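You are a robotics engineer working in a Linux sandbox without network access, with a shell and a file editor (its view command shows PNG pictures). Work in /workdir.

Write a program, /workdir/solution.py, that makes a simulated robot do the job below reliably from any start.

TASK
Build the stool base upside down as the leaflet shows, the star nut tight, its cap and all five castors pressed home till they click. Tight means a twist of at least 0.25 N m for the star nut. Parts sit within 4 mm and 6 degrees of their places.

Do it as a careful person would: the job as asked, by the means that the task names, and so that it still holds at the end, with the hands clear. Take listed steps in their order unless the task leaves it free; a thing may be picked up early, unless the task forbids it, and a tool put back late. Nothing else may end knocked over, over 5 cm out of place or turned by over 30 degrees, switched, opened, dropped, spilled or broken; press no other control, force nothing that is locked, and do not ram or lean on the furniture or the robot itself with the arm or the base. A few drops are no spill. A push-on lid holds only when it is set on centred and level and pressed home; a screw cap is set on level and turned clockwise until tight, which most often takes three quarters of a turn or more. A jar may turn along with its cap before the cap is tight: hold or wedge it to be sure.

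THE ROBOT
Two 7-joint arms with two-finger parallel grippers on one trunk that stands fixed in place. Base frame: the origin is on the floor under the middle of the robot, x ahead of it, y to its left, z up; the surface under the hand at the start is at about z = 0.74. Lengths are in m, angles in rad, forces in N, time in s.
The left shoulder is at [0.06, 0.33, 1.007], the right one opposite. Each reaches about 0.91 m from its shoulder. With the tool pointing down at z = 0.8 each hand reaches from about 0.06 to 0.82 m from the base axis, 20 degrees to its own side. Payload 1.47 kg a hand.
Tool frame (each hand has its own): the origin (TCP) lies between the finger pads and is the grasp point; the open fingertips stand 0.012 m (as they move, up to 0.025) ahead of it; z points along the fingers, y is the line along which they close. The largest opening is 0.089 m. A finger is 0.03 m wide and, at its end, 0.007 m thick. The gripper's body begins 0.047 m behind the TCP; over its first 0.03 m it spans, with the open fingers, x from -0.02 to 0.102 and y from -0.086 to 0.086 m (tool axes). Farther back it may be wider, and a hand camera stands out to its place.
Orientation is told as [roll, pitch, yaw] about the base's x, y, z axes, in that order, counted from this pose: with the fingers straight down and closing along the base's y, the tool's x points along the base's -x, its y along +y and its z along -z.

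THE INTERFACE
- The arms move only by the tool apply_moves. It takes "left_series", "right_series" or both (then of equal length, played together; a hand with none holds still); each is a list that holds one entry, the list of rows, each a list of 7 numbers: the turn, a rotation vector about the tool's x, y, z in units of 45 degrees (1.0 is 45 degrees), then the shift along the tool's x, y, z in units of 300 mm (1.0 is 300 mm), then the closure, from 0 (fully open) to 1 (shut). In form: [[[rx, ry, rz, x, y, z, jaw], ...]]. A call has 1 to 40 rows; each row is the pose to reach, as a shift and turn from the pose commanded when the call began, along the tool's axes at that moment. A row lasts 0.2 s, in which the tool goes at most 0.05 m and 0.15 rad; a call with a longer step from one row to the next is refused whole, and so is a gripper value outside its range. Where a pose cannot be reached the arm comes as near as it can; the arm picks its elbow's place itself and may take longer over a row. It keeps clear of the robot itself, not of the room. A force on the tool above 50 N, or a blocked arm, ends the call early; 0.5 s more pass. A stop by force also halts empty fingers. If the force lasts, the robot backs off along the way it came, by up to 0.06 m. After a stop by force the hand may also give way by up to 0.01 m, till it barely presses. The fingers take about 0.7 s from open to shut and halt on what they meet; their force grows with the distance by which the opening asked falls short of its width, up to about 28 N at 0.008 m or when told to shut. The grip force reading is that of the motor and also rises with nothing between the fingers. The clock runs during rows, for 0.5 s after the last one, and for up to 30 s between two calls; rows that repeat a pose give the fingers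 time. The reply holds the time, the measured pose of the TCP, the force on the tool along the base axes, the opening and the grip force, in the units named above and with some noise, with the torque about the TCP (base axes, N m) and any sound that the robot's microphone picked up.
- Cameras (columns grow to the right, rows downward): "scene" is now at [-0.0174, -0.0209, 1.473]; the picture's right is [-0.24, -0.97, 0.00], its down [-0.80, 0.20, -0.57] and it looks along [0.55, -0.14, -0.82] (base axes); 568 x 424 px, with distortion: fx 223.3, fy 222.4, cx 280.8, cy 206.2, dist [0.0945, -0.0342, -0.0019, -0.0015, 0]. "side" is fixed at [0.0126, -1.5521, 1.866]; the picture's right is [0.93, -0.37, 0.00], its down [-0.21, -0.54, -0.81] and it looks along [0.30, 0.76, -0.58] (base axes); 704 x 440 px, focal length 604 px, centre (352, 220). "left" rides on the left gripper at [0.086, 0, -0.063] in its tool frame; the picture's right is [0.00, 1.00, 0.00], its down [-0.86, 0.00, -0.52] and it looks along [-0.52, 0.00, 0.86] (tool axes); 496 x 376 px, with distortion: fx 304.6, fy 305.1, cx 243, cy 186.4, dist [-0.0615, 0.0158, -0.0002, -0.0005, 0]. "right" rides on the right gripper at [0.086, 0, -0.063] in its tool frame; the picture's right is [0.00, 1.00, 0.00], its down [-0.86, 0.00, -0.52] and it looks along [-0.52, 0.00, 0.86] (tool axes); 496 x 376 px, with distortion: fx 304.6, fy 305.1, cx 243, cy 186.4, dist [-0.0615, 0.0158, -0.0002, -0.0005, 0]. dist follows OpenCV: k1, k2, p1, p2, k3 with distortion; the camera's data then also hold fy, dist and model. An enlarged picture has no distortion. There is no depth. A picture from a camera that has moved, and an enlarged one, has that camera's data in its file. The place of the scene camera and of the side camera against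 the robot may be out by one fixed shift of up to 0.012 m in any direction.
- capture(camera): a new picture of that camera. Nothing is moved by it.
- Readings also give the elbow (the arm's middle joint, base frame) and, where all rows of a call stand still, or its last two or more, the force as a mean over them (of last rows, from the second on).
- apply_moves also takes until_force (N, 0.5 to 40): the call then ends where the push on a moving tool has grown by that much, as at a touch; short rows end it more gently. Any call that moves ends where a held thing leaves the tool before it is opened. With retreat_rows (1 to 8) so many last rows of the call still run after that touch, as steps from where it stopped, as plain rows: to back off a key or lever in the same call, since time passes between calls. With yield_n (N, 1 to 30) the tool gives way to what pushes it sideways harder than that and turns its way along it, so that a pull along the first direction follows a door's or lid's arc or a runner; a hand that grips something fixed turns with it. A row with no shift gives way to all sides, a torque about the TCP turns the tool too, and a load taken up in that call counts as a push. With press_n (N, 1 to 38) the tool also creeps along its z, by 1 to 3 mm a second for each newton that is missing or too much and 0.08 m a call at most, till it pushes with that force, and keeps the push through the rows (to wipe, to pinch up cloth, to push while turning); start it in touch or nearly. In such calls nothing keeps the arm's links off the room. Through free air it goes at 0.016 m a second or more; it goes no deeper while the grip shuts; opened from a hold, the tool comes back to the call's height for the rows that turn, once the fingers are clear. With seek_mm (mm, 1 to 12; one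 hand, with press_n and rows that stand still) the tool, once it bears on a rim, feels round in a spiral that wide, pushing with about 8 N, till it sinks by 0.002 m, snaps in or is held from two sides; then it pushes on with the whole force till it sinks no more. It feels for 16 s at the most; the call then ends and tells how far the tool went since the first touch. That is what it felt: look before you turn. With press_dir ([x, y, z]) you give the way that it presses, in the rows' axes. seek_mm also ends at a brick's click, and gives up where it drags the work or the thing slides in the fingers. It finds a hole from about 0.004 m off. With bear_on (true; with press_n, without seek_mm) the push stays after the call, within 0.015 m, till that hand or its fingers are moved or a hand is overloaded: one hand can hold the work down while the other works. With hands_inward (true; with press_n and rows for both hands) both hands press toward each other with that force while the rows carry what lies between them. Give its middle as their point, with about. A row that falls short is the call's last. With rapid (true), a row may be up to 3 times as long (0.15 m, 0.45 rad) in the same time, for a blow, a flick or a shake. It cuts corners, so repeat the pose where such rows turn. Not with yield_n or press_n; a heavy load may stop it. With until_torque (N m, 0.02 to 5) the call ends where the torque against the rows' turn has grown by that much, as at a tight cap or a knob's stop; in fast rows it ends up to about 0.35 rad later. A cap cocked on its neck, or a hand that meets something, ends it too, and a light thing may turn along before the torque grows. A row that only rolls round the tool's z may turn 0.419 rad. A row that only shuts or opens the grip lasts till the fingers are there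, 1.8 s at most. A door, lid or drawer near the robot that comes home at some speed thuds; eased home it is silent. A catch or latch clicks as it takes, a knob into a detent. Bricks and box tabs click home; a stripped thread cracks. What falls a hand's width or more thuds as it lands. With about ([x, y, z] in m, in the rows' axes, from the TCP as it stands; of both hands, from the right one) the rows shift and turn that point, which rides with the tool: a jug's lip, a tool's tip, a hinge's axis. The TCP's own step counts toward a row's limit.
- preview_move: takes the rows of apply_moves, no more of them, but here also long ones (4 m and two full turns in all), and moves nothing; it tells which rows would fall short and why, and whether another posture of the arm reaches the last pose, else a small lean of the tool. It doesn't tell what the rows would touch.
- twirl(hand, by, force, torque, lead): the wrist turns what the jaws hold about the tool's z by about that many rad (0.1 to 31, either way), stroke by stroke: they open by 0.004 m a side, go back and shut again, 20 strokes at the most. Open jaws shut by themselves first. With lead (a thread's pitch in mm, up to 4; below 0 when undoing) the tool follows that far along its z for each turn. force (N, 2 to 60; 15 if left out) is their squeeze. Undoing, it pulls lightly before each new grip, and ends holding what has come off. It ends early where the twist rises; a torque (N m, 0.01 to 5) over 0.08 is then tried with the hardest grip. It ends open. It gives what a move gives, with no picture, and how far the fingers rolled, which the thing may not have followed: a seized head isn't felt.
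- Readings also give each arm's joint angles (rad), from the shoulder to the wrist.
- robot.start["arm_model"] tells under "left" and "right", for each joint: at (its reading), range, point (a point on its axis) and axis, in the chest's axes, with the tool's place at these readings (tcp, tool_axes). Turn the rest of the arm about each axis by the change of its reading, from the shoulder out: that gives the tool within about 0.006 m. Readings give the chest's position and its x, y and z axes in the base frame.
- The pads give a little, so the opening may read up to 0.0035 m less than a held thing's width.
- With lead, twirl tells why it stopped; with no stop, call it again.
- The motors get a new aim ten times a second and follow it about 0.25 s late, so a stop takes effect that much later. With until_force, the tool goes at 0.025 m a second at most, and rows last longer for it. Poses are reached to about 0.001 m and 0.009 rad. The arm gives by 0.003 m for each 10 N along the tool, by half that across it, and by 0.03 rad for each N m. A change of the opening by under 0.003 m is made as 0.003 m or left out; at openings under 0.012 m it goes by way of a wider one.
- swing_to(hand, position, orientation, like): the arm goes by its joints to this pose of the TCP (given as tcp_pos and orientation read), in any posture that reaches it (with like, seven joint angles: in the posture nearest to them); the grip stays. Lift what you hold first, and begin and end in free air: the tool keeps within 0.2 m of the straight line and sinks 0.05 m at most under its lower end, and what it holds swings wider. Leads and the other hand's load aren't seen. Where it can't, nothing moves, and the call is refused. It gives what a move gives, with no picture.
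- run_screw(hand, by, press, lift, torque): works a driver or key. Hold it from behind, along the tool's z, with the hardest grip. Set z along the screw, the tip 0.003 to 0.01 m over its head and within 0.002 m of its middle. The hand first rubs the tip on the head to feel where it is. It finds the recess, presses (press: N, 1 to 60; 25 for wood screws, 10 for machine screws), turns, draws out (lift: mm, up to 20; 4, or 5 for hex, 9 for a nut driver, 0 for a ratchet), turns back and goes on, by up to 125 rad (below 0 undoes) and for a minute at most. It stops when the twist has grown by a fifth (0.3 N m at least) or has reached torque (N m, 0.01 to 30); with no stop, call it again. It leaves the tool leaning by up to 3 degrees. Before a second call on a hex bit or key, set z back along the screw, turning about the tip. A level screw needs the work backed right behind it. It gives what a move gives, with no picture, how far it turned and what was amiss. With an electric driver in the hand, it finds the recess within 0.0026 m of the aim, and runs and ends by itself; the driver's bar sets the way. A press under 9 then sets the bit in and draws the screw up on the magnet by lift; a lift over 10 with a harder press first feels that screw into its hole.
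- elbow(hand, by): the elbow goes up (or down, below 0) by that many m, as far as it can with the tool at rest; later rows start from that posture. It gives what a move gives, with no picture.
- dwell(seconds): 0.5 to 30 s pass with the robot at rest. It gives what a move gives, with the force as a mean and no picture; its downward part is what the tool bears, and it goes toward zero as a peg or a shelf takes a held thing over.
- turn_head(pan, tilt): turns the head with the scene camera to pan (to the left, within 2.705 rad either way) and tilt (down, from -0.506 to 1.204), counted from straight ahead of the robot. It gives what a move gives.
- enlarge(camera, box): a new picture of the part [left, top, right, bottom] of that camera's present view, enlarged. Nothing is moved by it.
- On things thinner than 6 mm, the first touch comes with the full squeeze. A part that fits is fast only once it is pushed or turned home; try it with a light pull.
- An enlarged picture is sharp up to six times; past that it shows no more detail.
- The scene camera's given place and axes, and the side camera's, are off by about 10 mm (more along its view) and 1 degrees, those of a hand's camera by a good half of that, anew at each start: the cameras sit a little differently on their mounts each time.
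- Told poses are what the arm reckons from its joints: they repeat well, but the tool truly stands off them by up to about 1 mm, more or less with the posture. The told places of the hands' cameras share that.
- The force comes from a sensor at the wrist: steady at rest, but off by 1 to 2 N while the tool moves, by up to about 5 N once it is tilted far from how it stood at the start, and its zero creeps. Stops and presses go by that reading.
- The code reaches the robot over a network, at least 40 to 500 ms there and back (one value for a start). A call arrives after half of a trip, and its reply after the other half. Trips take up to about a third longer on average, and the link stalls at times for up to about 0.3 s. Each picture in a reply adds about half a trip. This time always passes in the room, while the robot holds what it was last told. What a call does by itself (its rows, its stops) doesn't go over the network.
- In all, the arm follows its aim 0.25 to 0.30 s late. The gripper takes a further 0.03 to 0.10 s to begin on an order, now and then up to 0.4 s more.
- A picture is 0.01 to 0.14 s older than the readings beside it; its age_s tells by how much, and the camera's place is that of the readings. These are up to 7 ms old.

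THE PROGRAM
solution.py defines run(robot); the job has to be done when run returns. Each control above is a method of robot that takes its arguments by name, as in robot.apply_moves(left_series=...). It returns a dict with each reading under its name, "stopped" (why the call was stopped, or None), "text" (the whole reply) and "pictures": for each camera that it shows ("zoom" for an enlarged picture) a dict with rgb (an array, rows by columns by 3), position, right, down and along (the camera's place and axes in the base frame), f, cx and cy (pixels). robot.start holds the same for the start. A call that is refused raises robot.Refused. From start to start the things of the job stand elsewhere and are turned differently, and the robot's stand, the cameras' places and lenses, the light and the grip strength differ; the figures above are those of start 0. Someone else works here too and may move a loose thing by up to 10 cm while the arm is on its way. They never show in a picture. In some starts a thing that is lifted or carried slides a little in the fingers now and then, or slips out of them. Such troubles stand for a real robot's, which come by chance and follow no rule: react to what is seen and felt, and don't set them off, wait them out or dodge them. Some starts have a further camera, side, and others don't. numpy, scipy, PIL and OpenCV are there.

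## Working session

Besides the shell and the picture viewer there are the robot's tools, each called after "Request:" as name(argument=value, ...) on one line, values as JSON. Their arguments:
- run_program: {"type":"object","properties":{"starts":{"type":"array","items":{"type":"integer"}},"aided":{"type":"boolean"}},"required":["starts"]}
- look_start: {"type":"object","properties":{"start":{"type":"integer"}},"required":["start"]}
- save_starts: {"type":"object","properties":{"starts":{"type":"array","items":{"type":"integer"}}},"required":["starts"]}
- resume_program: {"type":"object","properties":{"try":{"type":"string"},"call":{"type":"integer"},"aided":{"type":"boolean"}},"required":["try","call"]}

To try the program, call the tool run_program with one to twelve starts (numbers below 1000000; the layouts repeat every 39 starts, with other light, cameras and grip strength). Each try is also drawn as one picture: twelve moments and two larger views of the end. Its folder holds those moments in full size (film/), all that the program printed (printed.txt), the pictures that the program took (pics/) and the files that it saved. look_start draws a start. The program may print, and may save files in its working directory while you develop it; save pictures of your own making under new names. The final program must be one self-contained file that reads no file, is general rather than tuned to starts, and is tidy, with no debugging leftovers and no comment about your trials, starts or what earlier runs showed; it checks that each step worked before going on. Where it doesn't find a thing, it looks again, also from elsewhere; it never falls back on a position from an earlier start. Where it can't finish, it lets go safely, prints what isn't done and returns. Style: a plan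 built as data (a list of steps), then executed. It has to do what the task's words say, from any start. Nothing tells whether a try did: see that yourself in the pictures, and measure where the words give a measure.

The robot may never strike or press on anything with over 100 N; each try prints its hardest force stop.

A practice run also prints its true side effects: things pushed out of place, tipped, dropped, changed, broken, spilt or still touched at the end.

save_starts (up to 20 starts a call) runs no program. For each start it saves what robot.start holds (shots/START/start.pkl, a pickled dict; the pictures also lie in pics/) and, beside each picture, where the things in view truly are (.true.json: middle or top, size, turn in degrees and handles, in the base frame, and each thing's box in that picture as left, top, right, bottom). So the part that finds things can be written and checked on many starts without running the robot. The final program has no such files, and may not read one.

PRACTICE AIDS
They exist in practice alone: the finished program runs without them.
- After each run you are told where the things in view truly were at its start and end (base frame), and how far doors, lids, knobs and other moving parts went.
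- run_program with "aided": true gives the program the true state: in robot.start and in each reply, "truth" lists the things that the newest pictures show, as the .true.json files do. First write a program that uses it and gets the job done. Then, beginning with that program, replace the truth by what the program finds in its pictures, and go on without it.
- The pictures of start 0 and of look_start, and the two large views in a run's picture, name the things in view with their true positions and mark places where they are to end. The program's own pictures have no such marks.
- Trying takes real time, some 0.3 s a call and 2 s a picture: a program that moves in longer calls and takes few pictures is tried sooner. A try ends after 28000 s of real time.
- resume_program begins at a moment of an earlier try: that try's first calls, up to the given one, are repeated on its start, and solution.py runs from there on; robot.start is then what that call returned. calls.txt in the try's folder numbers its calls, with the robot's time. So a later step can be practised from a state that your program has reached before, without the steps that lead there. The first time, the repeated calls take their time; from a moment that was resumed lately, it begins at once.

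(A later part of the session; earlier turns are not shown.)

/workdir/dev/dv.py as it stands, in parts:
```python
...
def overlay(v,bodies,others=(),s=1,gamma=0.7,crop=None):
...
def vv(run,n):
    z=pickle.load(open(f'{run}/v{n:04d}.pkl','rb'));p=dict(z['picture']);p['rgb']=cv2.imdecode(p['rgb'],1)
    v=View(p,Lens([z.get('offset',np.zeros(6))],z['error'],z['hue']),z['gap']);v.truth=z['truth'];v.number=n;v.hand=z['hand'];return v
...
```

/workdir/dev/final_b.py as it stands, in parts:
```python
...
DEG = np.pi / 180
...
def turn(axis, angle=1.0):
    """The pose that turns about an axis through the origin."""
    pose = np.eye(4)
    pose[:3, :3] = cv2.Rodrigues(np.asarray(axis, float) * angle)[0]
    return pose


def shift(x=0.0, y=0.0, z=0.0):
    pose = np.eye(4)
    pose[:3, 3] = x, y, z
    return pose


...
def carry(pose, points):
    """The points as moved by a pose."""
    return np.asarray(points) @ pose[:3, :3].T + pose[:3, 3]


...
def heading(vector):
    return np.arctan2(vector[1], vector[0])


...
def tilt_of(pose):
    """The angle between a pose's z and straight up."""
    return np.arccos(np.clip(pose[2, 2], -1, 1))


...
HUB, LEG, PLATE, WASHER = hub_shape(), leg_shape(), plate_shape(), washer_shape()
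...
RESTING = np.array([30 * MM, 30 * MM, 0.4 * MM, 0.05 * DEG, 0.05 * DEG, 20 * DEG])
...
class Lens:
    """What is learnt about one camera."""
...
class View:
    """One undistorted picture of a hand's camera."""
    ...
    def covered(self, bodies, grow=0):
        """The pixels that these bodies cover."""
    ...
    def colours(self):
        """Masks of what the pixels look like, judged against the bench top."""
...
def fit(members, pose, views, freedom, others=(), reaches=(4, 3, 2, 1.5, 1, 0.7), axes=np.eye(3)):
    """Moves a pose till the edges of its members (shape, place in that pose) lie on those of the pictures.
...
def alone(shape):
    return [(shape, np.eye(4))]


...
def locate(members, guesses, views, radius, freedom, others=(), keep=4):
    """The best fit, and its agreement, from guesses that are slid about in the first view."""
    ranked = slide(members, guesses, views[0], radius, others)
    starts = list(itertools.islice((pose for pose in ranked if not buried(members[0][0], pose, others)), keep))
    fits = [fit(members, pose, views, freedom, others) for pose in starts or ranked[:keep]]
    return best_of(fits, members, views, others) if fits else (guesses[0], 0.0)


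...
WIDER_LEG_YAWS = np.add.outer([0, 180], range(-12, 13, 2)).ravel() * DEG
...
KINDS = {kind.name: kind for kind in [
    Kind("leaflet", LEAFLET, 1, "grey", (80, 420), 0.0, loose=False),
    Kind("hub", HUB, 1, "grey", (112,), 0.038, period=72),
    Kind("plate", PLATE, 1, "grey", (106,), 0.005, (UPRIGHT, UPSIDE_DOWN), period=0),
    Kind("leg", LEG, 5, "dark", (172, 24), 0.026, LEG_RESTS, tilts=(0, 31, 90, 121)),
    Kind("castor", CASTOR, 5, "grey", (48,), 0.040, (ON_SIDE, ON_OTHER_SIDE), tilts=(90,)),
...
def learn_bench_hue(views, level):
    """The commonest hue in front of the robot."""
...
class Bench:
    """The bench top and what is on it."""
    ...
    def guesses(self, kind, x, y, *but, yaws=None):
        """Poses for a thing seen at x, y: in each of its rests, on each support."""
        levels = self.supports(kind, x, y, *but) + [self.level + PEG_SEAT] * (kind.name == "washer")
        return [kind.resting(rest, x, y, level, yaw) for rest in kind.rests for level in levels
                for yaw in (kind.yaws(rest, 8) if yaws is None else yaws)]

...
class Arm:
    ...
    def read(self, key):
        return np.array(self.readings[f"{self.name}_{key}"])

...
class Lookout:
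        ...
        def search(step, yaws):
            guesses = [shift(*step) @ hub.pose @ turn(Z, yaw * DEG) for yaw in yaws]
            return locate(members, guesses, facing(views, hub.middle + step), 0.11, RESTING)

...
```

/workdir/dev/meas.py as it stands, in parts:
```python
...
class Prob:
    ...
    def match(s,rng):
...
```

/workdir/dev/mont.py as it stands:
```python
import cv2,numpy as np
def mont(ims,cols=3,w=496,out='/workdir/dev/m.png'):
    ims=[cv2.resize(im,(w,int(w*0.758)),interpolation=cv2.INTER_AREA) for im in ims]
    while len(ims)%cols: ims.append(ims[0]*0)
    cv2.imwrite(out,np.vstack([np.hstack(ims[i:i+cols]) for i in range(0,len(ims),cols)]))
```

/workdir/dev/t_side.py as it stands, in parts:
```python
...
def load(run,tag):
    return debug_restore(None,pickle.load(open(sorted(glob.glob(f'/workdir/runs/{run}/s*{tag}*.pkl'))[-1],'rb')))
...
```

View /workdir/runs/032_start357/film.png

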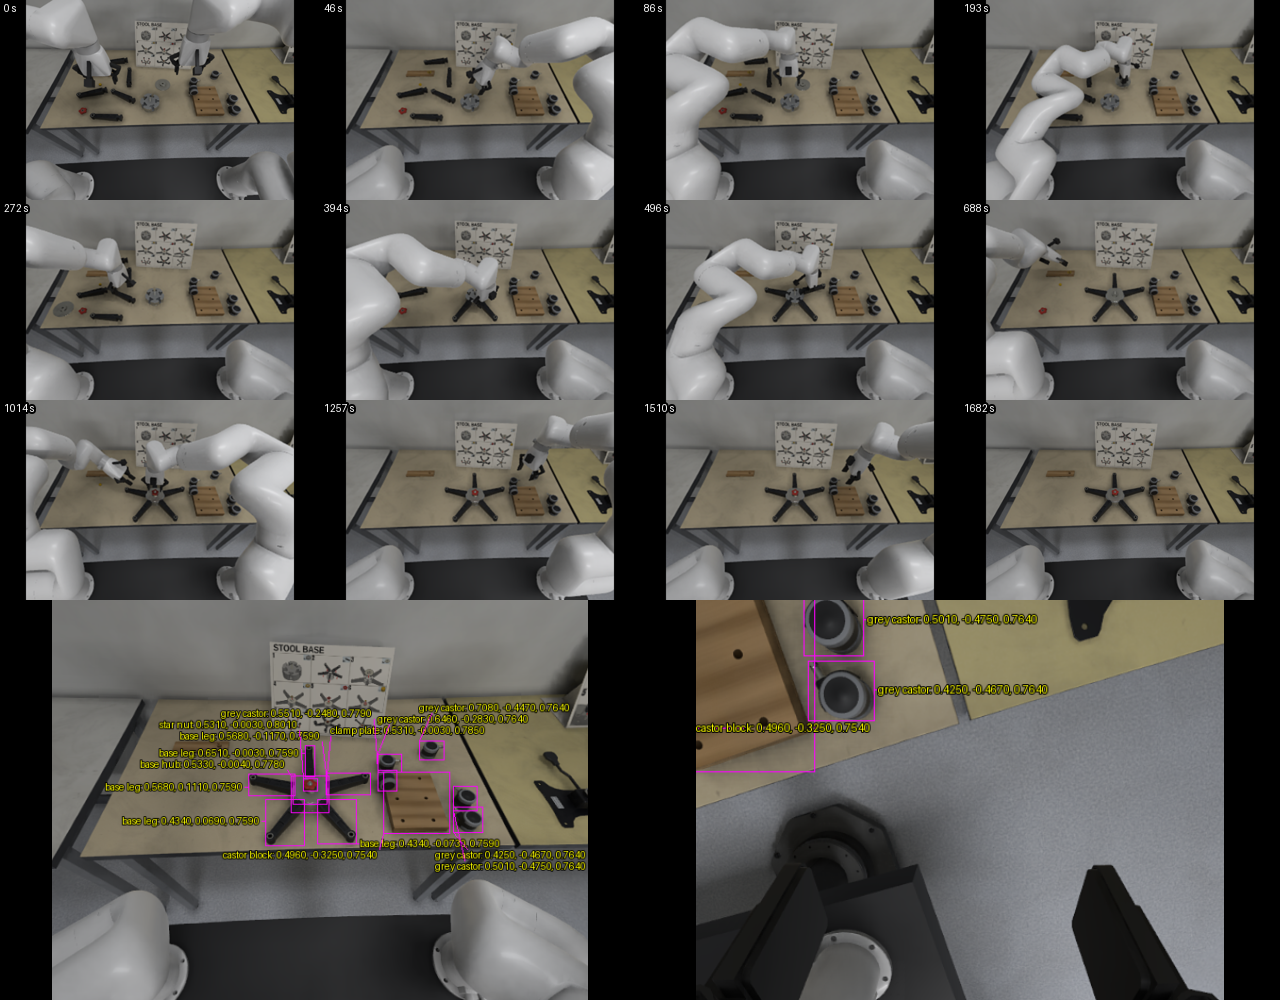

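```bash
cd /workdir; grep -n -A14 "^drag .* \(left\|right\)$" runs/*/log.txt | grep -v "look\|SWING\|way" | cut -c1-260 | head -50; sed -n '/^def leg_shape/,/^def plate/p' dev/src/20_shapes.py; ls dev/x_*.py; cat dev/x_right.py
```

```text
runs/024_start170/log.txt:73:drag leg [ 0.6656 -0.1369  0.7588] [-0.0999  0.0032  0.    ] right
runs/024_start170/log.txt-74-    #47 t=115.0 r apply {'press_n': 5, 'press_dir': [0.0019999986666670564, -0.008999860500741072, 0.9999575003550403]} [0.5674, -0.1332, 0.7969] F [1.5, 0.1, 5.0] M [-0.11, -0.09, 0.0] gap 0 22.7  
runs/024_start170/log.txt-75-    #48 t=117.0 r apply  [0.5656, -0.1336, 0.8341] F [0.1, 0.3, -0.3] M [-0.04, 0.02, 0.0] gap 0 22.6  
runs/024_start170/log.txt-76-    #49 t=118.8 r apply  [0.5656, -0.1335, 0.8334] F [0.0, 0.1, 0.0] M [-0.02, 0.01, 0.0] gap 0.0888 0  
runs/024_start170/log.txt-77-    #50 t=120.0 r apply  [0.5658, -0.1336, 0.8572] F [-0.1, -0.1, -0.1] M [0.01, -0.01, 0.0] gap 0.0888 0  
runs/024_start170/log.txt-78-    #51 t=121.5 r swing  [0.5856, -0.1692, 0.8759] F [0.2, 0.4, -0.3] M [-0.02, 0.05, 0.04] gap 0.0888 0.1  
runs/024_start170/log.txt-80-    #53 t=124.0 r swing  [0.5166, -0.1055, 0.8696] F [0.0, 0.4, -0.1] M [-0.05, 0.01, -0.01] gap 0.0888 0.1  
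runs/024_start170/log.txt-82-examine leg [ 0.5677 -0.133   0.7593] 0 0.7099
runs/024_start170/log.txt-83-   leaning [ 0.5675 -0.133   0.7599] 0 0.7125 0.0007605
runs/024_start170/log.txt-84-    #55 t=127.8 r swing  [0.2797, -0.5605, 1.0598] F [0.6, 0.1, 0.1] M [-0.02, 0.09, -0.01] gap 0.0888 0.1  
runs/024_start170/log.txt-85-    #56 t=131.1 l swing  [0.6458, 0.226, 0.8572] F [0.2, -0.3, 0.1] M [0.05, 0.03, -0.01] gap 0.0888 0  
runs/024_start170/log.txt-86-    #57 t=133.3 l apply  [0.647, 0.2239, 0.8269] F [0.5, -0.4, 0.0] M [0.06, 0.08, -0.01] gap 0.0888 0  
runs/024_start170/log.txt-87-    #58 t=135.2 l apply  [0.6472, 0.2239, 0.827] F [0.4, -0.5, -0.1] M [0.07, 0.07, -0.01] gap 0 22.7  
--
runs/024_start170/log.txt:89:drag leg [0.6463 0.2251 0.759 ] [-0.0359  0.0417  0.    ] left
runs/024_start170/log.txt-90-    #60 t=142.3 l apply {'press_n': 5, 'press_dir': [-0.001999998666666811, -0.0, 0.9999980000006667]} [0.6124, 0.2655, 0.7972] F [1.7, -1.7, 5.2] M [-0.07, 0.01, 0.0] gap 0 22.3  
runs/024_start170/log.txt-91-    #61 t=144.1 l apply  [0.611, 0.267, 0.8337] F [-0.2, -0.1, -0.1] M [0.02, -0.04, -0.02] gap 0 22.2  
runs/024_start170/log.txt-92-    #62 t=145.3 l apply  [0.6124, 0.2645, 0.8371] F [0.0, -0.2, -0.1] M [0.02, 0.0, -0.01] gap 0 22.1  
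runs/024_start170/log.txt-93-    #63 t=147.2 l apply  [0.6125, 0.2647, 0.8371] F [0.0, -0.2, 0.0] M [0.03, 0.0, -0.02] gap 0.0888 0  
runs/024_start170/log.txt-94-    #64 t=148.4 l apply  [0.6121, 0.2648, 0.8576] F [0.4, -0.3, 0.0] M [0.05, 0.06, -0.02] gap 0.0888 0.1  
runs/024_start170/log.txt-95-    #65 t=150.3 l swing  [0.6108, 0.3072, 0.8767] F [0.0, -0.6, -0.2] M [0.07, 0.01, -0.02] gap 0.0888 0  
runs/024_start170/log.txt-97-    #67 t=152.6 l swing  [0.6103, 0.2104, 0.8702] F [0.0, 0.5, 0.2] M [-0.09, -0.01, -0.01] gap 0.0888 0.1  
runs/024_start170/log.txt-99-examine leg [0.6095 0.2656 0.7591] 0 0.7146
runs/024_start170/log.txt-100-   leaning [0.6094 0.2653 0.7595] 0 0.7208 0.0007752
runs/024_start170/log.txt-101-    #69 t=156.2 l swing  [0.2797, 0.5603, 1.0596] F [-0.4, 0.2, -0.1] M [-0.04, -0.07, -0.03] gap 0.0888 0.2  
runs/024_start170/log.txt-102-    #70 t=158.7 r swing  [0.7017, -0.5338, 0.8632] F [0.8, 0.4, 0.9] M [-0.03, 0.14, 0.0] gap 0.0888 0.1  
runs/024_start170/log.txt-103-    #71 t=159.9 r apply  [0.701, -0.5359, 0.8576] F [0.0, 0.5, 0.6] M [-0.07, 0.06, -0.03] gap 0.0888 0  
--
runs/024_start170/log.txt:114:drag castor [ 0.7415 -0.5342  0.7637] [-0.0523  0.0294  0.    ] right
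runs/024_start170/log.txt-115-    #80 t=179.2 r apply {'press_n': 5, 'press_dir': [-0.20748176486443923, -0.0, 0.9782388855738345]} [0.687, -0.5011, 0.8156] F [0.8, 0.3, 4.9] M [-0.01, -0.02, 0.0] gap 0 22.2  
runs/024_start170/log.txt-116-    #81 t=181.1 r apply  [0.6864, -0.5011, 0.8524] F [0.0, 0.0, 0.1] M [0.0, 0.01, 0.0] gap 0 23.2  
runs/024_start170/log.txt-117-    #82 t=182.9 r apply  [0.6864, -0.5011, 0.8521] F [0.0, 0.2, 0.2] M [-0.01, 0.01, 0.0] gap 0.0888 0.1  
runs/024_start170/log.txt-118-    #83 t=184.1 r apply  [0.6861, -0.5012, 0.8595] F [0.0, 0.3, 0.6] M [-0.02, 0.02, 0.0] gap 0.0888 0  
runs/024_start170/log.txt-119-    #84 t=186.1 r swing  [0.668, -0.4695, 0.8635] F [0.0, 0.4, 0.3] M [-0.03, 0.01, 0.0] gap 0.0888 0.1  
runs/024_start170/log.txt-120-    #85 t=187.2 r apply  [0.6694, -0.4698, 0.8569] F [-0.1, 0.4, 0.2] M [-0.04, 0.0, 0.0] gap 0.0888 0.1  
runs/024_start170/log.txt-122-    #87 t=188.6 r apply  [0.6691, -0.4697, 0.8629] F [-0.1, 0.4, 0.7] M [0.0, 0.02, -0.01] gap 0.0888 0  
runs/024_start170/log.txt-123-    #88 t=190.6 r swing  [0.6695, -0.5389, 0.8605] F [0.0, 0.2, 0.5] M [-0.05, 0.03, 0.0] gap 0.0888 0  
runs/024_start170/log.txt-125-examine castor [ 0.7037 -0.5139  0.7637] 90 0.715
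runs/024_start170/log.txt-126-   leaning [ 0.7033 -0.5143  0.7645] 90 0.742 0.0009665
runs/024_start170/log.txt-127-    #90 t=194.8 r swing  [0.2794, -0.5601, 1.0597] F [0.2, 0.4, 0.3] M [-0.04, 0.05, -0.01] gap 0.0888 0  
runs/024_start170/log.txt-128-    #91 t=197.3 l swing  [0.7174, 0.428, 0.8637] F [0.1, 0.0, -0.3] M [-0.02, -0.01, -0.02] gap 0.0888 0.1  
--
runs/024_start170/log.txt:142:drag nut [0.7512 0.4075 0.747 ] [-0.0997 -0.0078  0.    ] left
runs/024_start170/log.txt-143-    #103 t=222.6 l apply {'press_n': 5, 'press_dir': [0.0019999986666670556, 0.0019999946666709335, 0.9999960000053334]} [0.6529, 0.3998, 0.7784] F [1.8, 0.3, 5.4] M [0.02, -0.02, -0.02] gap 0 22.7  
runs/024_start170/log.txt-144-    #104 t=224.3 l apply  [0.6516, 0.3997, 0.815] F [-0.2, -0.2, -0.1] M [0.02, -0.03, -0.02] gap 0 23.4  
runs/024_start170/log.txt-145-    #105 t=226.1 l apply  [0.6515, 0.3996, 0.8148] F [0.2, 0.2, -0.1] M [-0.02, 0.02, -0.02] gap 0.0888 0.1  
runs/024_start170/log.txt-146-    #106 t=227.4 l apply  [0.6513, 0.3998, 0.8571] F [0.1, -0.6, -0.1] M [0.08, 0.02, -0.02] gap 0.0888 0  
runs/024_start170/log.txt-147-    #107 t=229.2 l swing  [0.651, 0.3588, 0.8633] F [-0.2, 0.8, -0.2] M [-0.1, -0.03, -0.03] gap 0.0888 0  
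runs/024_start170/log.txt-148-    #108 t=230.7 l apply  [0.6524, 0.3596, 0.8305] F [-0.6, 0.6, -0.1] M [-0.1, -0.08, -0.07] gap 0.0888 0.1  
runs/024_start170/log.txt-150-    #110 t=232.2 l apply  [0.6522, 0.3593, 0.8635] F [-0.2, 1.0, 0.0] M [-0.13, -0.04, -0.04] gap 0.0888 0.2  
def leg_shape():
    """Lies on its origin, the tenon toward -x and the socket toward +x."""
    tenon = [(-63.4, 7.05), (-79, 7.05), (-79, 14), (-89, 14)]
    flank = [(-63.4, 16, 37), (64, 12, 24.7)]
    belly = [(-63.4, 16, 4), (-63.4, 13, 0), (64, 12, 4), (64, 9, 0)]
    solids = [box((-89, -79), (-14, 14), (7, 38)), box((-79, -63), (-7, 7), (7, 38)),
              mirrored(flank + belly), drum(13.9, 0, 30, 75)]
    lines = [at_height(mirrored(tenon), 38), at_height(mirrored(tenon), 7.4), circle(9, 30, 75), circle(6.35, 30, 75),
             circle(13.9, 30, 75, -125, 125)]
    lines += [[(x, y, 30.88 - 0.0965 * x) for x, y in mirrored([(a, 8.2), (b, 8.2)]) + [(a, 8.2)]]
              for a, b in ((-56.5, -21.7), (-17.3, 18), (22.3, 57.5))]
    lines += both_sides([[(-63.4, 7, 37)] + flank, prism(tenon[2:3], 7.4, 38), prism(tenon[3:], 7.4, 38),
                         [flank[0], belly[0], belly[2]]])
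    return Shape(solids, lines, [((75, 0, 6), (75, 0, 30), 13.9)], spacing=2.5)


def plate_shape():
dev/x_castor.py
dev/x_drag.py
dev/x_flip.py
dev/x_right.py
dev/x_stress.py
dev/x_swing.py
dev/x_wash.py
def run(robot):
    job = debug_start(robot)
    job.get_bearings()
    b = job.bench
    kind = KINDS["leg"]
    spot = np.array([0.5, 0.35])
    tilts = [38, 31, 38, 31, 36, 31]
    for k in range(16):
        if not tilts:
            break
        try:
            b.bad_grips.clear()
            leg = min(b.all("leg"), key=lambda t: length(t.middle[:2] - spot) - 1.0 * (not t.lies_well))
            job.make_sure(leg)
            print("leg", leg.middle.round(3), "tilt", round(tilt_of(leg.pose) / DEG))
            if leg.lies_well:
                kind.tilts = (59,)
                goals, costs = next(spare_places(b, job.arms, leg, None))
                plan = plan_transfer(job.arms, leg, goals, job.terrain(leg), False, costs)
                if plan is None:
                    kind.tilts = (0,)
                    print("  no plan"); job.set_aside(leg); continue
                job.pick(plan)
                job.set_down(plan.arm, goals[plan.goal])
            else:
                kind.tilts = (0, tilts.pop(0), 90, 121)
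                job.shift_away(leg)
            spot = leg.middle[:2]
            print("  let go at", round(tilt_of(leg.pose) / DEG), spot.round(3))
        except SETBACKS as trouble:
            print("  TROUBLE", trouble)
            try:
                job.recover()
            except SETBACKS as trouble:
                print("  TROUBLE2", trouble)
    job.make_sure(leg)
    print("leg", leg.middle.round(3), "tilt", round(tilt_of(leg.pose) / DEG))
    withdraw(job)
```

```bash
cd /workdir/dev; cat src/30_vision.py
```

```text
# --------------------------------------------------------------------------------------------- vision

CAMERA_MOUNT = frame([0.086, 0, -0.063], Y, [-0.8557, 0, -0.5175], [-0.5175, 0, 0.8557])
RESTING = np.array([30 * MM, 30 * MM, 0.4 * MM, 0.05 * DEG, 0.05 * DEG, 20 * DEG])
LEVEL = np.array([30 * MM, 30 * MM, 20 * MM, 0.6 * DEG, 0.6 * DEG, 20 * DEG])
LOOSE = np.array([30 * MM, 30 * MM, 10 * MM, 20 * DEG, 20 * DEG, 20 * DEG])
SIZE_DOUBT = 0.2 * MM       # how far a model's outline may be off, so that its size tells little of its distance
AIM_DOUBT = 0.6 * MM        # how far the pictures from different postures may be off against each other


@dataclass
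class Lens:
    """What is learnt about one camera."""
    offsets: list = field(default_factory=list)                     # from CAMERA_MOUNT to where it is told to sit
    error: np.ndarray = field(default_factory=lambda: np.eye(4))    # from there to where it truly sits
    bench_hue: np.ndarray = None

    @property
    def mount(self):
        return nudged(CAMERA_MOUNT, np.mean(self.offsets, 0))


def camera_pose(picture):
    pose = frame(picture["position"], picture["right"], picture["down"], picture["along"])
    pose[:3, :3] = Rotation.from_matrix(pose[:3, :3]).as_matrix()
    return pose


class View:
    """One undistorted picture of a hand's camera."""

    def __init__(self, picture, lens, gap):
        self.rgb, self.lens = picture["rgb"], lens
        self.focal, self.centre = picture["f"], np.array([picture["cx"], picture["cy"]])
        self.size = np.array(self.rgb.shape[1::-1])
        self.told = camera_pose(picture)
        self.tool = self.told @ inv(lens.mount)
        self.fingers = (Shape(finger_solids(gap)), self.tool)
        self.slopes = self.gradients(0.9)

    @property
    def pose(self):
        return self.told @ self.lens.error

    def gradients(self, blur):
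        smooth = cv2.GaussianBlur(self.rgb.astype(np.float32), (0, 0), blur)
        return [cv2.Sobel(smooth, -1, dx, 1 - dx, scale=1 / 8) for dx in (1, 0)]

    def project(self, points):
        local = carry(inv(self.pose), points)
        return self.centre + self.focal * local[..., :2] / np.maximum(local[..., 2:], 1e-3)

    def shows(self, pixels, border=0):
        return ((pixels >= border) & (pixels <= self.size - 1 - border)).all(-1)

    def on_plane(self, pixels, height):
        """Where the rays through pixels meet a level plane."""
        rays = np.insert((pixels - self.centre) / self.focal, 2, 1, -1) @ self.pose[:3, :3].T
        return self.pose[:3, 3] + rays * (height - self.pose[2, 3]) / np.minimum(rays[..., 2:], -1e-3)

    def pixel_size(self, point):
        return length(point - self.pose[:3, 3]) / self.focal

    def covered(self, bodies, grow=0):
        """The pixels that these bodies cover."""
        mask = np.zeros(self.rgb.shape[:2], np.uint8)
        for shape, pose in bodies:
            for solid in shape.solids:
                if (carry(inv(self.pose) @ pose, solid)[:, 2] > 0).any():
                    pixels = np.clip(self.project(carry(pose, solid)), -20000, 20000)
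                    cv2.fillConvexPoly(mask, cv2.convexHull(pixels.round().astype(np.int32)), 1)
        return grown(mask, grow) > 0

    def hue(self):
        """Red and blue against green, as logarithms, and the brightness."""
        smooth = cv2.GaussianBlur(self.rgb.astype(np.float32), (0, 0), 1.1) + 4
        return np.log(smooth[..., ::2] / smooth[..., 1:2]), smooth.mean(2)

    @cached_property
    def colours(self):
        """Masks of what the pixels look like, judged against the bench top."""
        hue, light = self.hue()
        red, blue = (hue - self.lens.bench_hue).transpose(2, 0, 1)
        like_bench = (np.abs(red) < 0.07) & (np.abs(blue + 0.02) < 0.095)
        light = light / np.percentile(light[like_bench] if like_bench.mean() > 0.02 else light, 65)
        dark = (light < 0.38) | ((light < 0.6) & (blue > 0.09))
        dark &= (red < 0.3) & (blue > -0.4)
        return {"bench": like_bench & ~dark, "dark": dark, "grey": (blue > 0.075) & (red < 0.1) | dark,
                "red": (red > 0.5) & (blue > -0.25),
                "yellow": (blue < -0.45 - 0.8 * np.maximum(red - 0.1, 0)) & (red < 0.4),
                "wood": (red > 0.1) & (red < 0.45) & (blue < -0.05) & (blue > -0.55) & ~dark}


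def grown(image, cells):
    disc = cv2.getStructuringElement(cv2.MORPH_ELLIPSE, (2 * int(cells) + 1,) * 2)
    return cv2.dilate(image, disc)


def sampled(image, pixels):
    """An image at an array of pixel positions (rows by columns by 2)."""
    return cv2.remap(image, pixels.astype(np.float32), None, cv2.INTER_LINEAR)


def visible_edges(view, bodies, others=()):
    """The edge points of the bodies that the view shows: base-frame points, pixels and normals in the picture."""
    eye = view.pose[:3, 3]
    parts = [(pose, *shape.outline(carry(inv(pose), eye))) for shape, pose in bodies]
    points = np.vstack([carry(pose, p) for pose, p, _ in parts])
    directions = np.vstack([d @ pose[:3, :3].T for pose, _, d in parts])
    pixels = view.project(points)
    along = view.project(points + 1e-4 * directions) - pixels
    keep = view.shows(pixels, 3) & (length(along) > 0.25e-4 / view.pixel_size(points))
    blockers = [(body, 0.45 * MM) for body in bodies] + [(body, -1 * MM) for body in [view.fingers, *others]]
    for (shape, pose), shrink in blockers:
        rays = unit(eye - points)
        near = keep & (length(np.cross(carry(pose, shape.middle) - points, rays)) < shape.radius + 2 * MM)
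        free = shape.entry(carry(inv(pose), points[near]), rays[near] @ pose[:3, :3], shrink)
        keep[near] = free > length(eye - points[near])
    return points[keep], pixels[keep], unit(along[keep])[:, ::-1] * [1, -1]


def nearest_edges(view, pixels, normals, reach):
    """For each pixel, the offset along its normal to the likeliest edge in the picture, and that edge's weight."""
    steps = np.arange(-np.ceil(reach) - 1, np.ceil(reach) + 2)
    tangents = normals[:, ::-1] * [1, -1]
    line = pixels[:, None] + normals[:, None] * steps[:, None]
    gx, gy = (sum(sampled(g, line + k * tangents[:, None]) for k in (-2, 0, 2)) / 3 for g in view.slopes)
    across, along = (length(gx * v[:, :1, None] + gy * v[:, 1:, None]) for v in (normals, tangents))
    before, middle, after = across[:, :-2], across[:, 1:-1], across[:, 2:]
    clean = np.maximum(middle - 1.5 * along[:, 1:-1] - 0.4, 0)
    weight = clean / (clean + 2) * ((middle >= before) & (middle > after))
    best = np.arange(len(pixels)), (weight * np.exp(-0.5 * (steps[1:-1] / reach) ** 2)).argmax(1)
    fraction = 0.5 * (before - after)[best] / np.minimum((before - 2 * middle + after)[best], -1e-6)
    return steps[1:-1][best[1]] + np.clip(fraction, -0.5, 0.5), weight[best]


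def fit(members, pose, views, freedom, others=(), reaches=(4, 3, 2, 1.5, 1, 0.7), axes=np.eye(3)):
    """Moves a pose till the edges of its members (shape, place in that pose) lie on those of the pictures.

    freedom tells how far the pose may be off, as shifts and turns along the given axes; reaches, in mm, tell
    how far edges are sought in each round.  Returns the pose and the share of the edges that then agree.
    """
    bulk = max(members, key=lambda member: member[0].radius)
    spread = np.concatenate([freedom, [SIZE_DOUBT / bulk[0].radius], np.full(2 * len(views), AIM_DOUBT)])
    moved, agreement = np.zeros(len(spread)), 0.0
    for reach in reaches:
        parts = []
        for k, view in enumerate(views):
            points, pixels, normals = visible_edges(view, [(s, pose @ place) for s, place in members], others)
            if len(points) < 8:
                continue
            size, aim = view.pixel_size(pose[:3, 3]), slice(7 + 2 * k, 9 + 2 * k)
            offsets, strength = nearest_edges(view, pixels + moved[aim] / size, normals, max(1.5, reach * MM / size))
            local = carry(inv(view.pose), points)
            slope = np.column_stack([normals, -(normals * local[:, :2]).sum(1) / local[:, 2]])
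            slope = slope * size * view.focal / local[:, 2:] @ view.pose[:3, :3].T
            slopes = np.zeros((len(points), len(spread)))
            slopes[:, :6] = np.hstack([slope @ axes, np.cross(points - pose[:3, 3], slope) @ axes])
            slopes[:, 6] = (slope * (points - carry(pose @ bulk[1], bulk[0].middle))).sum(1)
            slopes[:, aim] = normals * (len(views) > 1)
            each = np.ones(len(points))
            parts.append((slopes, offsets * size, strength, size * each, min(1, 60 / len(points)) * each))
        if not parts:
            return pose, 0.0
        slopes, misses, strength, sizes, shares = (np.concatenate(part) for part in zip(*parts))
        noise, scales = 0.15 * MM + 0.4 * sizes, np.maximum(0.3 * reach * MM, 0.5 * sizes)
        step = np.zeros(len(spread))
        for widen in (4, 2, 1, 1, 1):
            trust = strength * shares / noise ** 2 / (1 + ((misses - slopes @ step) / (widen * scales)) ** 2)
            step = np.linalg.solve(slopes.T * trust @ slopes + np.diag(spread ** -2.0),
                                   slopes.T @ (trust * misses) - moved / spread ** 2)
        moved += step
        moved[6:] = 0, *np.clip(moved[7:], -2.5 * AIM_DOUBT, 2.5 * AIM_DOUBT)
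        pose = shift(*axes @ step[:3]) @ turned_at(pose, turn(axes @ step[3:6]), pose[:3, 3])
        agreement = np.mean(np.sqrt(strength) * np.exp(-0.5 * ((misses - slopes @ step) / (1.4 * noise)) ** 2))
    return pose, agreement


def alone(shape):
    return [(shape, np.eye(4))]


def slide(members, guesses, view, radius, others=(), level=True):
    """Slides each guessed pose about, level or square to the view, up to a radius; the best match comes first."""
    middle = np.mean([guess[:3, 3] for guess in guesses], 0)
    zoom = min(1.0, view.pixel_size(middle) / (0.9 * MM))
    gx, gy = (cv2.resize(g, None, fx=zoom, fy=zoom) / zoom ** 0.5 for g in view.gradients(0.8 / zoom))
    span = int(radius * zoom / view.pixel_size(middle)) + 1
    maps = []
    for angle in np.arange(12) * 15 * DEG:
        across, along = (length(gx * np.cos(a) + gy * np.sin(a)) for a in (angle, angle + np.pi / 2))
        clean = np.maximum(across - 1.5 * along - 0.5, 0).astype(np.float32)
        maps.append(np.pad(cv2.GaussianBlur(clean / (clean + 4), (0, 0), 0.7), span + 1))
    windows = np.lib.stride_tricks.sliding_window_view(np.array(maps), (2 * span + 1,) * 2, (1, 2))
    found = []
    for guess in guesses:
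        _, pixels, normals = visible_edges(view, [(shape, guess @ place) for shape, place in members], others)
        if len(pixels) < 8:
            continue
        every = slice(None, None, len(pixels) // 150 + 1)
        columns, rows = ((pixels[every] + 0.5) * zoom + 0.5).round().astype(int).T
        bins = np.round(heading(normals[every].T) / (15 * DEG)).astype(int) % 12
        scores = windows[bins, rows, columns].mean(0)
        offset = (np.array(np.unravel_index(scores.argmax(), scores.shape))[::-1] - span) / zoom
        centre = carry(guess, members[0][0].middle)
        step = (view.on_plane(view.project(centre) + offset, centre[2]) - centre if level else
                view.pose[:3, :2] @ offset * view.pixel_size(centre))
        found.append(((scores.max() - 0.1) * len(pixels) ** 0.4, shift(*step) @ guess))
    return [pose for _, pose in sorted(found, key=lambda item: -item[0])]


def best_of(fits, members, views, others=()):
    """Of several fits (pose, agreement), the one that explains the most edges."""
    def merit(pose, agreement):
        bodies = [(shape, pose @ place) for shape, place in members]
        return (agreement - 0.3) * sum(len(visible_edges(view, bodies, others)[0]) for view in views) ** 0.6

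    return max(fits, key=lambda item: merit(*item))


def buried(shape, pose, others):
    """Whether a good part of a body would lie inside others."""
    points = carry(pose, np.vstack([shape.edges[:, :3], shape.barrels[:, :3]]))
    inside = [other.entry(carry(inv(place), points), Z[None], 2.5 * MM) < 0 for other, place in others
              if apart(place, pose) < shape.radius + 2 * other.radius]
    return bool(inside) and np.any(inside, 0).mean() > 0.04


def locate(members, guesses, views, radius, freedom, others=(), keep=4):
    """The best fit, and its agreement, from guesses that are slid about in the first view."""
    ranked = slide(members, guesses, views[0], radius, others)
    starts = list(itertools.islice((pose for pose in ranked if not buried(members[0][0], pose, others)), keep))
    fits = [fit(members, pose, views, freedom, others) for pose in starts or ranked[:keep]]
    return best_of(fits, members, views, others) if fits else (guesses[0], 0.0)
```

```bash
cd /workdir; python3 - <<'E'
import glob,re
rows=[]
for f in glob.glob('runs/030_*/log.txt'):
    L=open(f).read().split('\n')
    for i,l in enumerate(L):
        m=re.match(r'pick (\w+) (\w+) cost \S+ lean (\S+)',l)
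        if m and float(m[3])>40:
            for k in range(i,i+14):
                if L[k].startswith('hover'):
                    F=re.search(r'F (\[.*?\])',L[k+1]); rows.append((float(m[3]),m[1],F and F[1])); break
rows.sort()
print(rows[::max(1,len(rows)//25)])
E
```

```text
[(45.0, 'castor', '[-0.1, 0.7, -0.6]'), (45.0, 'castor', '[-0.2, -0.1, 0.5]'), (45.0, 'castor', '[-0.2, -2.1, 0.7]'), (45.0, 'castor', '[-0.3, 0.1, 0.1]'), (45.0, 'castor', '[-0.4, -0.2, -0.4]'), (45.0, 'castor', '[-0.5, -0.2, 0.9]'), (45.0, 'castor', '[-0.5, -0.5, 0.3]'), (45.0, 'castor', '[-0.6, -0.3, -0.4]'), (45.0, 'castor', '[-0.6, -0.6, -0.6]'), (45.0, 'castor', '[-0.6, 0.2, 0.2]'), (45.0, 'castor', '[-0.6, 1.1, -0.6]'), (45.0, 'castor', '[-0.7, -0.1, 0.7]'), (45.0, 'castor', '[-0.8, 0.0, -0.2]'), (45.0, 'castor', '[-1.5, -0.6, 0.7]'), (45.0, 'castor', '[0.0, -0.1, -0.2]'), (45.0, 'castor', '[0.1, -0.3, 0.3]'), (45.0, 'castor', '[0.2, 0.8, -0.2]'), (45.0, 'castor', '[0.4, -0.2, 1.2]'), (45.0, 'castor', '[0.5, 0.1, -1.4]'), (45.0, 'castor', '[0.6, 0.4, 0.3]'), (45.0, 'castor', '[0.7, 1.1, -0.9]'), (45.0, 'castor', '[0.8, 1.1, -0.2]'), (45.0, 'castor', '[0.9, 1.7, 0.8]'), (45.0, 'castor', '[1.1, 0.0, -1.1]'), (45.0, 'castor', '[1.1, 0.6, 1.5]'), (45.0, 'castor', '[1.3, -1.9, 1.2]'), (45.41, 'castor', '[0.5, 1.3, -0.2]'), (55.0, 'castor', '[-0.2, 0.6, 0.1]'), (55.0, 'castor', '[0.0, 1.3, -1.1]'), (55.0, 'castor', '[0.7, 1.3, -0.2]')]
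```

```bash
cd /workdir/dev; cat > t_ph.py <<'E'
from dv import *
import json
DBG["quiet"]=True
np.set_printoptions(precision=3,suppress=True,linewidth=200)
R='/workdir/runs/032_start354/pics/'
def raw(n,lens):
    j=json.load(open(R+f'{n:03d}_zoom.json')); j['rgb']=cv2.imread(R+f'{n:03d}_zoom.png')[:,:,::-1].copy()
    return View(j,lens,0.0889)
def slid(pose,views,others=()):
    return [fit(alone(LEG),pose@shift(d),views,RESTING*[1e-4,1,1,1,1,1],others,(2,1,0.7),axes=turn(Z,heading(pose[:3,0]))[:3,:3])[1] for d in (0.015,-0.015)]
def dark(pose,views):
    return [v.colours['dark'][v.covered([(LEG,pose)])&~v.covered([v.fingers])].mean() for v in views]
lens=Lens([np.zeros(6)])
sv=[raw(n,lens) for n in (261,263,265,268)]
lens.bench_hue=learn_bench_hue(sv,0.74)
b=Bench(0.74)
for ns,spot in (((271,),(0.8,-0.593)),((274,),(0.8,-0.593)),((271,274),(0.8,-0.593)),((367,),(0.8,-0.593)),((369,),(0.8,-0.593)),((367,369),(0.8,-0.593)),((243,),(0.921,0.38))):
    views=[raw(n,lens) for n in ns]
    g=b.guesses(KINDS['leg'],*spot,yaws=WIDER_LEG_YAWS+(97*DEG if spot[1]>0 else 0))
    pose,a=locate(alone(LEG),g,views,0.03,RESTING)
    print(ns,carry(pose,LEG.middle),round(tilt_of(pose)/DEG),round(a,2),np.array(slid(pose,views)),np.array(dark(pose,views)))
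rows=[]
for run in sorted(glob.glob('/workdir/runs/03[01]_*'))+sorted(glob.glob('/workdir/runs/02[35]_*')):
    fs=sorted(glob.glob(run+'/f*_exam.pkl'))
    for f,f2 in zip(fs,fs[1:]):
        z,z2=pickle.load(open(f,'rb')),pickle.load(open(f2,'rb'))
        if z['bodies'][0][0]!='leg' or z2['bodies'][0][0]!='leg' or not np.allclose(z['bodies'][0][1],z2['bodies'][0][1]): continue
        if not os.path.exists(f"{run}/v{z['view']:04d}.pkl"): continue
        views=[vv(run,z['view']),vv(run,z2['view'])];pose=z['bodies'][0][1];others=[(KINDS[a].shape,p) for a,p in z['others']]
        a=fit(alone(LEG),pose,views,RESTING/100,others,(1,0.7))[1]
        rows.append((a,max(slid(pose,views,others)),min(dark(pose,views)),tilt_of(pose)/DEG))
rows=np.array(rows);print(len(rows));print(rows[np.argsort(rows[:,0]-rows[:,1])][:12]);print(rows[np.argsort(rows[:,2])][:8])
E
time python3 t_ph.py
```

```text
(271,) [ 0.774 -0.591  0.755] 90 0.48 [0.43  0.511] [0.208]
(274,) [ 0.857 -0.571  0.755] 90 0.35 [0.373 0.334] [0.03]
(271, 274) [ 0.794 -0.6    0.755] 90 0.31 [0.322 0.359] [0.253 0.222]
(367,) [ 0.77  -0.59   0.755] 90 0.49 [0.438 0.518] [0.207]
(369,) [ 0.848 -0.57   0.755] 90 0.33 [0.356 0.335] [0.031]
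(367, 369) [ 0.77  -0.6    0.755] 90 0.38 [0.357 0.406] [0.202 0.198]
(243,) [0.93  0.382 0.759] 0 0.59 [0.223 0.291] [0.89]
145
[[  0.622   0.605   0.945  89.997]
 [  0.497   0.47    0.099 142.71 ]
 [  0.5     0.467   0.022  89.998]
 [  0.457   0.414   0.072  89.998]
 [  0.455   0.407   0.075  89.993]
 [  0.479   0.421   0.063  89.992]
 [  0.477   0.389   0.016  89.996]
 [  0.571   0.483   0.937  90.011]
 [  0.632   0.526   0.945  80.14 ]
 [  0.656   0.541   0.941  89.997]
 [  0.591   0.475   0.928  90.001]
 [  0.556   0.435   0.951  89.999]]
[[  0.477   0.389   0.016  89.996]
 [  0.5     0.467   0.022  89.998]
 [  0.479   0.421   0.063  89.992]
 [  0.457   0.414   0.072  89.998]
 [  0.455   0.407   0.075  89.993]
 [  0.497   0.47    0.099 142.71 ]
 [  0.659   0.347   0.679   0.001]
 [  0.655   0.363   0.692   0.003]]
real	0m21.593s
user	0m19.453s
sys	0m0.670s
```

```bash
cd /workdir/dev; cat > t_ph2.py <<'E'
from dv import *
DBG["quiet"]=True
np.set_printoptions(precision=3,suppress=True,linewidth=200)
from collections import defaultdict
rows=defaultdict(list)
for run in sorted(glob.glob('/workdir/runs/03[01]_*'))+sorted(glob.glob('/workdir/runs/02[0-9]_*')):
    fs=sorted(glob.glob(run+'/f*_exam.pkl'))
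    for f,f2 in zip(fs,fs[1:]):
        z,z2=pickle.load(open(f,'rb')),pickle.load(open(f2,'rb'))
        name,pose=z['bodies'][0]
        if z2['bodies'][0][0]!=name or not np.allclose(pose,z2['bodies'][0][1]): continue
        if not os.path.exists(f"{run}/v{z['view']:04d}.pkl") or not os.path.exists(f"{run}/v{z2['view']:04d}.pkl"): continue
        views=[vv(run,z['view']),vv(run,z2['view'])];k=KINDS[name]
        if views[0].lens.bench_hue is None: continue
        sh=[v.colours[k.colour][v.covered([(k.shape,pose)])&~v.covered([v.fingers])].mean() for v in views]
        a=fit(alone(k.shape),pose,views,RESTING/100,[(KINDS[a].shape,p) for a,p in z['others']],(1,0.7))[1]
        rows[name].append((max(sh),min(sh),a,run[-12:],z['view'],carry(pose,k.middle)))
for n,r in rows.items():
    r.sort(key=lambda x:x[0]);print(n,len(r),np.percentile([x[0] for x in r],[10,50]))
    for x in r[:12 if n=='leg' else 6]: print('   ',np.round(x[:3],2),*x[3:])
E
time python3 t_ph2.py
```

```text
castor 592 [0.954 0.963]
    [0.   0.   0.13] 026_start280 1109 [ 0.719 -0.621  0.764]
    [0.   0.   0.22] 030_start317 455 [ 0.439 -0.028  0.768]
    [0.   0.   0.15] 026_start280 1247 [ 0.763 -0.625  0.763]
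    [0.02 0.   0.15] 026_start280 1327 [ 0.76  -0.622  0.764]
    [0.02 0.   0.1 ] 026_start280 1208 [ 0.704 -0.627  0.764]
    [0.03 0.   0.14] 026_start280 1159 [ 0.719 -0.625  0.764]
hub 98 [0.995 0.998]
    [0.99 0.79 0.82] 025_start308 126 [ 0.521 -0.01   0.777]
    [0.99 0.79 0.81] 022_start227 93 [0.42  0.04  0.778]
    [0.99 0.8  0.85] 025_start309 67 [0.54  0.04  0.778]
    [0.99 0.8  0.86] 020_start121 59 [0.52  0.01  0.778]
    [0.99 0.79 0.84] 020_start152 85 [ 0.52  -0.01   0.777]
    [0.99 0.8  0.8 ] 022_start211 121 [ 0.591 -0.1    0.778]
leg 278 [0.914 0.939]
    [0.03 0.02 0.48] 030_start331 389 [0.513 0.377 0.755]
    [0.03 0.02 0.5 ] 030_start331 332 [0.513 0.355 0.755]
    [0.1  0.07 0.5 ] 026_start290 322 [0.436 0.314 0.763]
    [0.11 0.1  0.5 ] 031_start331 221 [0.482 0.247 0.771]
    [0.11 0.06 0.48] 030_start331 506 [0.514 0.355 0.756]
    [0.11 0.07 0.46] 030_start331 563 [0.515 0.379 0.755]
    [0.12 0.07 0.45] 030_start331 448 [0.512 0.402 0.756]
    [0.48 0.01 0.47] 026_start280 406 [0.425 0.382 0.761]
    [0.81 0.69 0.66] 030_start336 587 [0.448 0.376 0.759]
    [0.82 0.68 0.66] 030_start336 465 [0.452 0.326 0.759]
    [0.84 0.82 0.7 ] 030_start336 357 [0.501 0.299 0.759]
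    [0.84 0.81 0.74] 030_start336 203 [0.545 0.39  0.76 ]
plate 115 [0.984 0.99 ]
    [0.88 0.47 0.53] 026_start274 415 [0.289 0.459 0.791]
    [0.97 0.67 0.84] 026_start292 359 [ 0.692 -0.055  0.763]
    [0.98 0.96 0.92] 026_start289 318 [ 0.684 -0.015  0.746]
    [0.98 0.9  0.79] 021_start168 204 [ 0.661 -0.262  0.746]
    [0.98 0.91 0.75] 021_start172 43 [ 0.682 -0.236  0.745]
    [0.98 0.93 0.85] 025_start287 230 [ 0.767 -0.275  0.746]
washer 189 [0.835 0.859]
    [0.   0.   0.42] 020_start136 352 [0.859 0.13  0.751]
    [0.   0.   0.31] 023_start234 332 [0.715 0.284 0.756]
    [0.   0.   0.43] 026_start277 566 [0.673 0.208 0.752]
    [0.   0.   0.39] 026_start277 598 [0.673 0.206 0.753]
    [0.   0.   0.41] 026_start277 648 [0.692 0.215 0.747]
    [0.   0.   0.37] 026_start290 999 [0.63  0.356 0.748]
nut 182 [0.649 0.807]
    [0.33 0.01 0.58] 026_start289 310 [ 0.724 -0.04   0.745]
    [0.43 0.39 0.19] 029_start282 154 [0.517 0.314 0.747]
    [0.43 0.39 0.19] 029_start282 241 [0.529 0.324 0.747]
    [0.49 0.42 0.24] 029_start292 116 [0.493 0.557 0.747]
    [0.64 0.64 0.81] 026_start289 1393 [ 0.487 -0.137  0.747]
    [0.65 0.64 0.8 ] 026_start289 1061 [ 0.484 -0.136  0.747]
cap 179 [0.965 0.988]
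    [0.   0.   0.41] 026_start277 573 [0.559 0.046 0.797]
    [0.   0.   0.44] 026_start277 605 [ 0.59  -0.001  0.796]
    [0.   0.   0.44] 026_start277 655 [0.57  0.057 0.787]
    [0.   0.   0.41] 026_start288 381 [0.551 0.065 0.792]
    [0.   0.   0.45] 026_start288 549 [0.551 0.066 0.792]
    [0.01 0.   0.51] 026_start288 413 [0.593 0.046 0.795]
real	1m37.777s
user	1m29.949s
sys	0m2.425s
```

```bash
cd /workdir/dev; python3 - <<'E'
s=open('t_ph2.py').read()
s=s[:s.index('for n,r in rows.items()')]+'''
ims=[]
for n,r in rows.items():
    r.sort(key=lambda x:x[0])
    for x in r:
        if x[0]<0.6 and x[2]>0.43:
            print(n,np.round(x[:3],2),*x[3:])
            run='/workdir/runs/'+x[3]
            z=pickle.load(open(f'{run}/f{x[4]:04d}_exam.pkl','rb'))
            im=overlay(vv(run,x[4]),[(KINDS[n].shape,z['bodies'][0][1])]);cv2.putText(im,f'{n} {x[0]:.2f} {x[2]:.2f} {x[3][-3:]}',(3,24),0,0.9,(0,255,255),2);ims.append(im)
mont(ims,5,w=300)
'''
open('t_ph3.py','w').write(s)
E
python3 t_ph3.py
```

```text
leg [0.03 0.02 0.48] 030_start331 389 [0.513 0.377 0.755]
leg [0.03 0.02 0.5 ] 030_start331 332 [0.513 0.355 0.755]
leg [0.1  0.07 0.5 ] 026_start290 322 [0.436 0.314 0.763]
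leg [0.11 0.1  0.5 ] 031_start331 221 [0.482 0.247 0.771]
leg [0.11 0.06 0.48] 030_start331 506 [0.514 0.355 0.756]
leg [0.11 0.07 0.46] 030_start331 563 [0.515 0.379 0.755]
leg [0.12 0.07 0.45] 030_start331 448 [0.512 0.402 0.756]
leg [0.48 0.01 0.47] 026_start280 406 [0.425 0.382 0.761]
nut [0.33 0.01 0.58] 026_start289 310 [ 0.724 -0.04   0.745]
cap [0.   0.   0.44] 026_start277 605 [ 0.59  -0.001  0.796]
cap [0.   0.   0.44] 026_start277 655 [0.57  0.057 0.787]
cap [0.   0.   0.45] 026_start288 549 [0.551 0.066 0.792]
cap [0.01 0.   0.51] 026_start288 413 [0.593 0.046 0.795]
cap [0.01 0.   0.53] 026_start288 474 [0.593 0.046 0.795]
cap [0.01 0.   0.47] 026_start288 506 [0.593 0.046 0.794]
```

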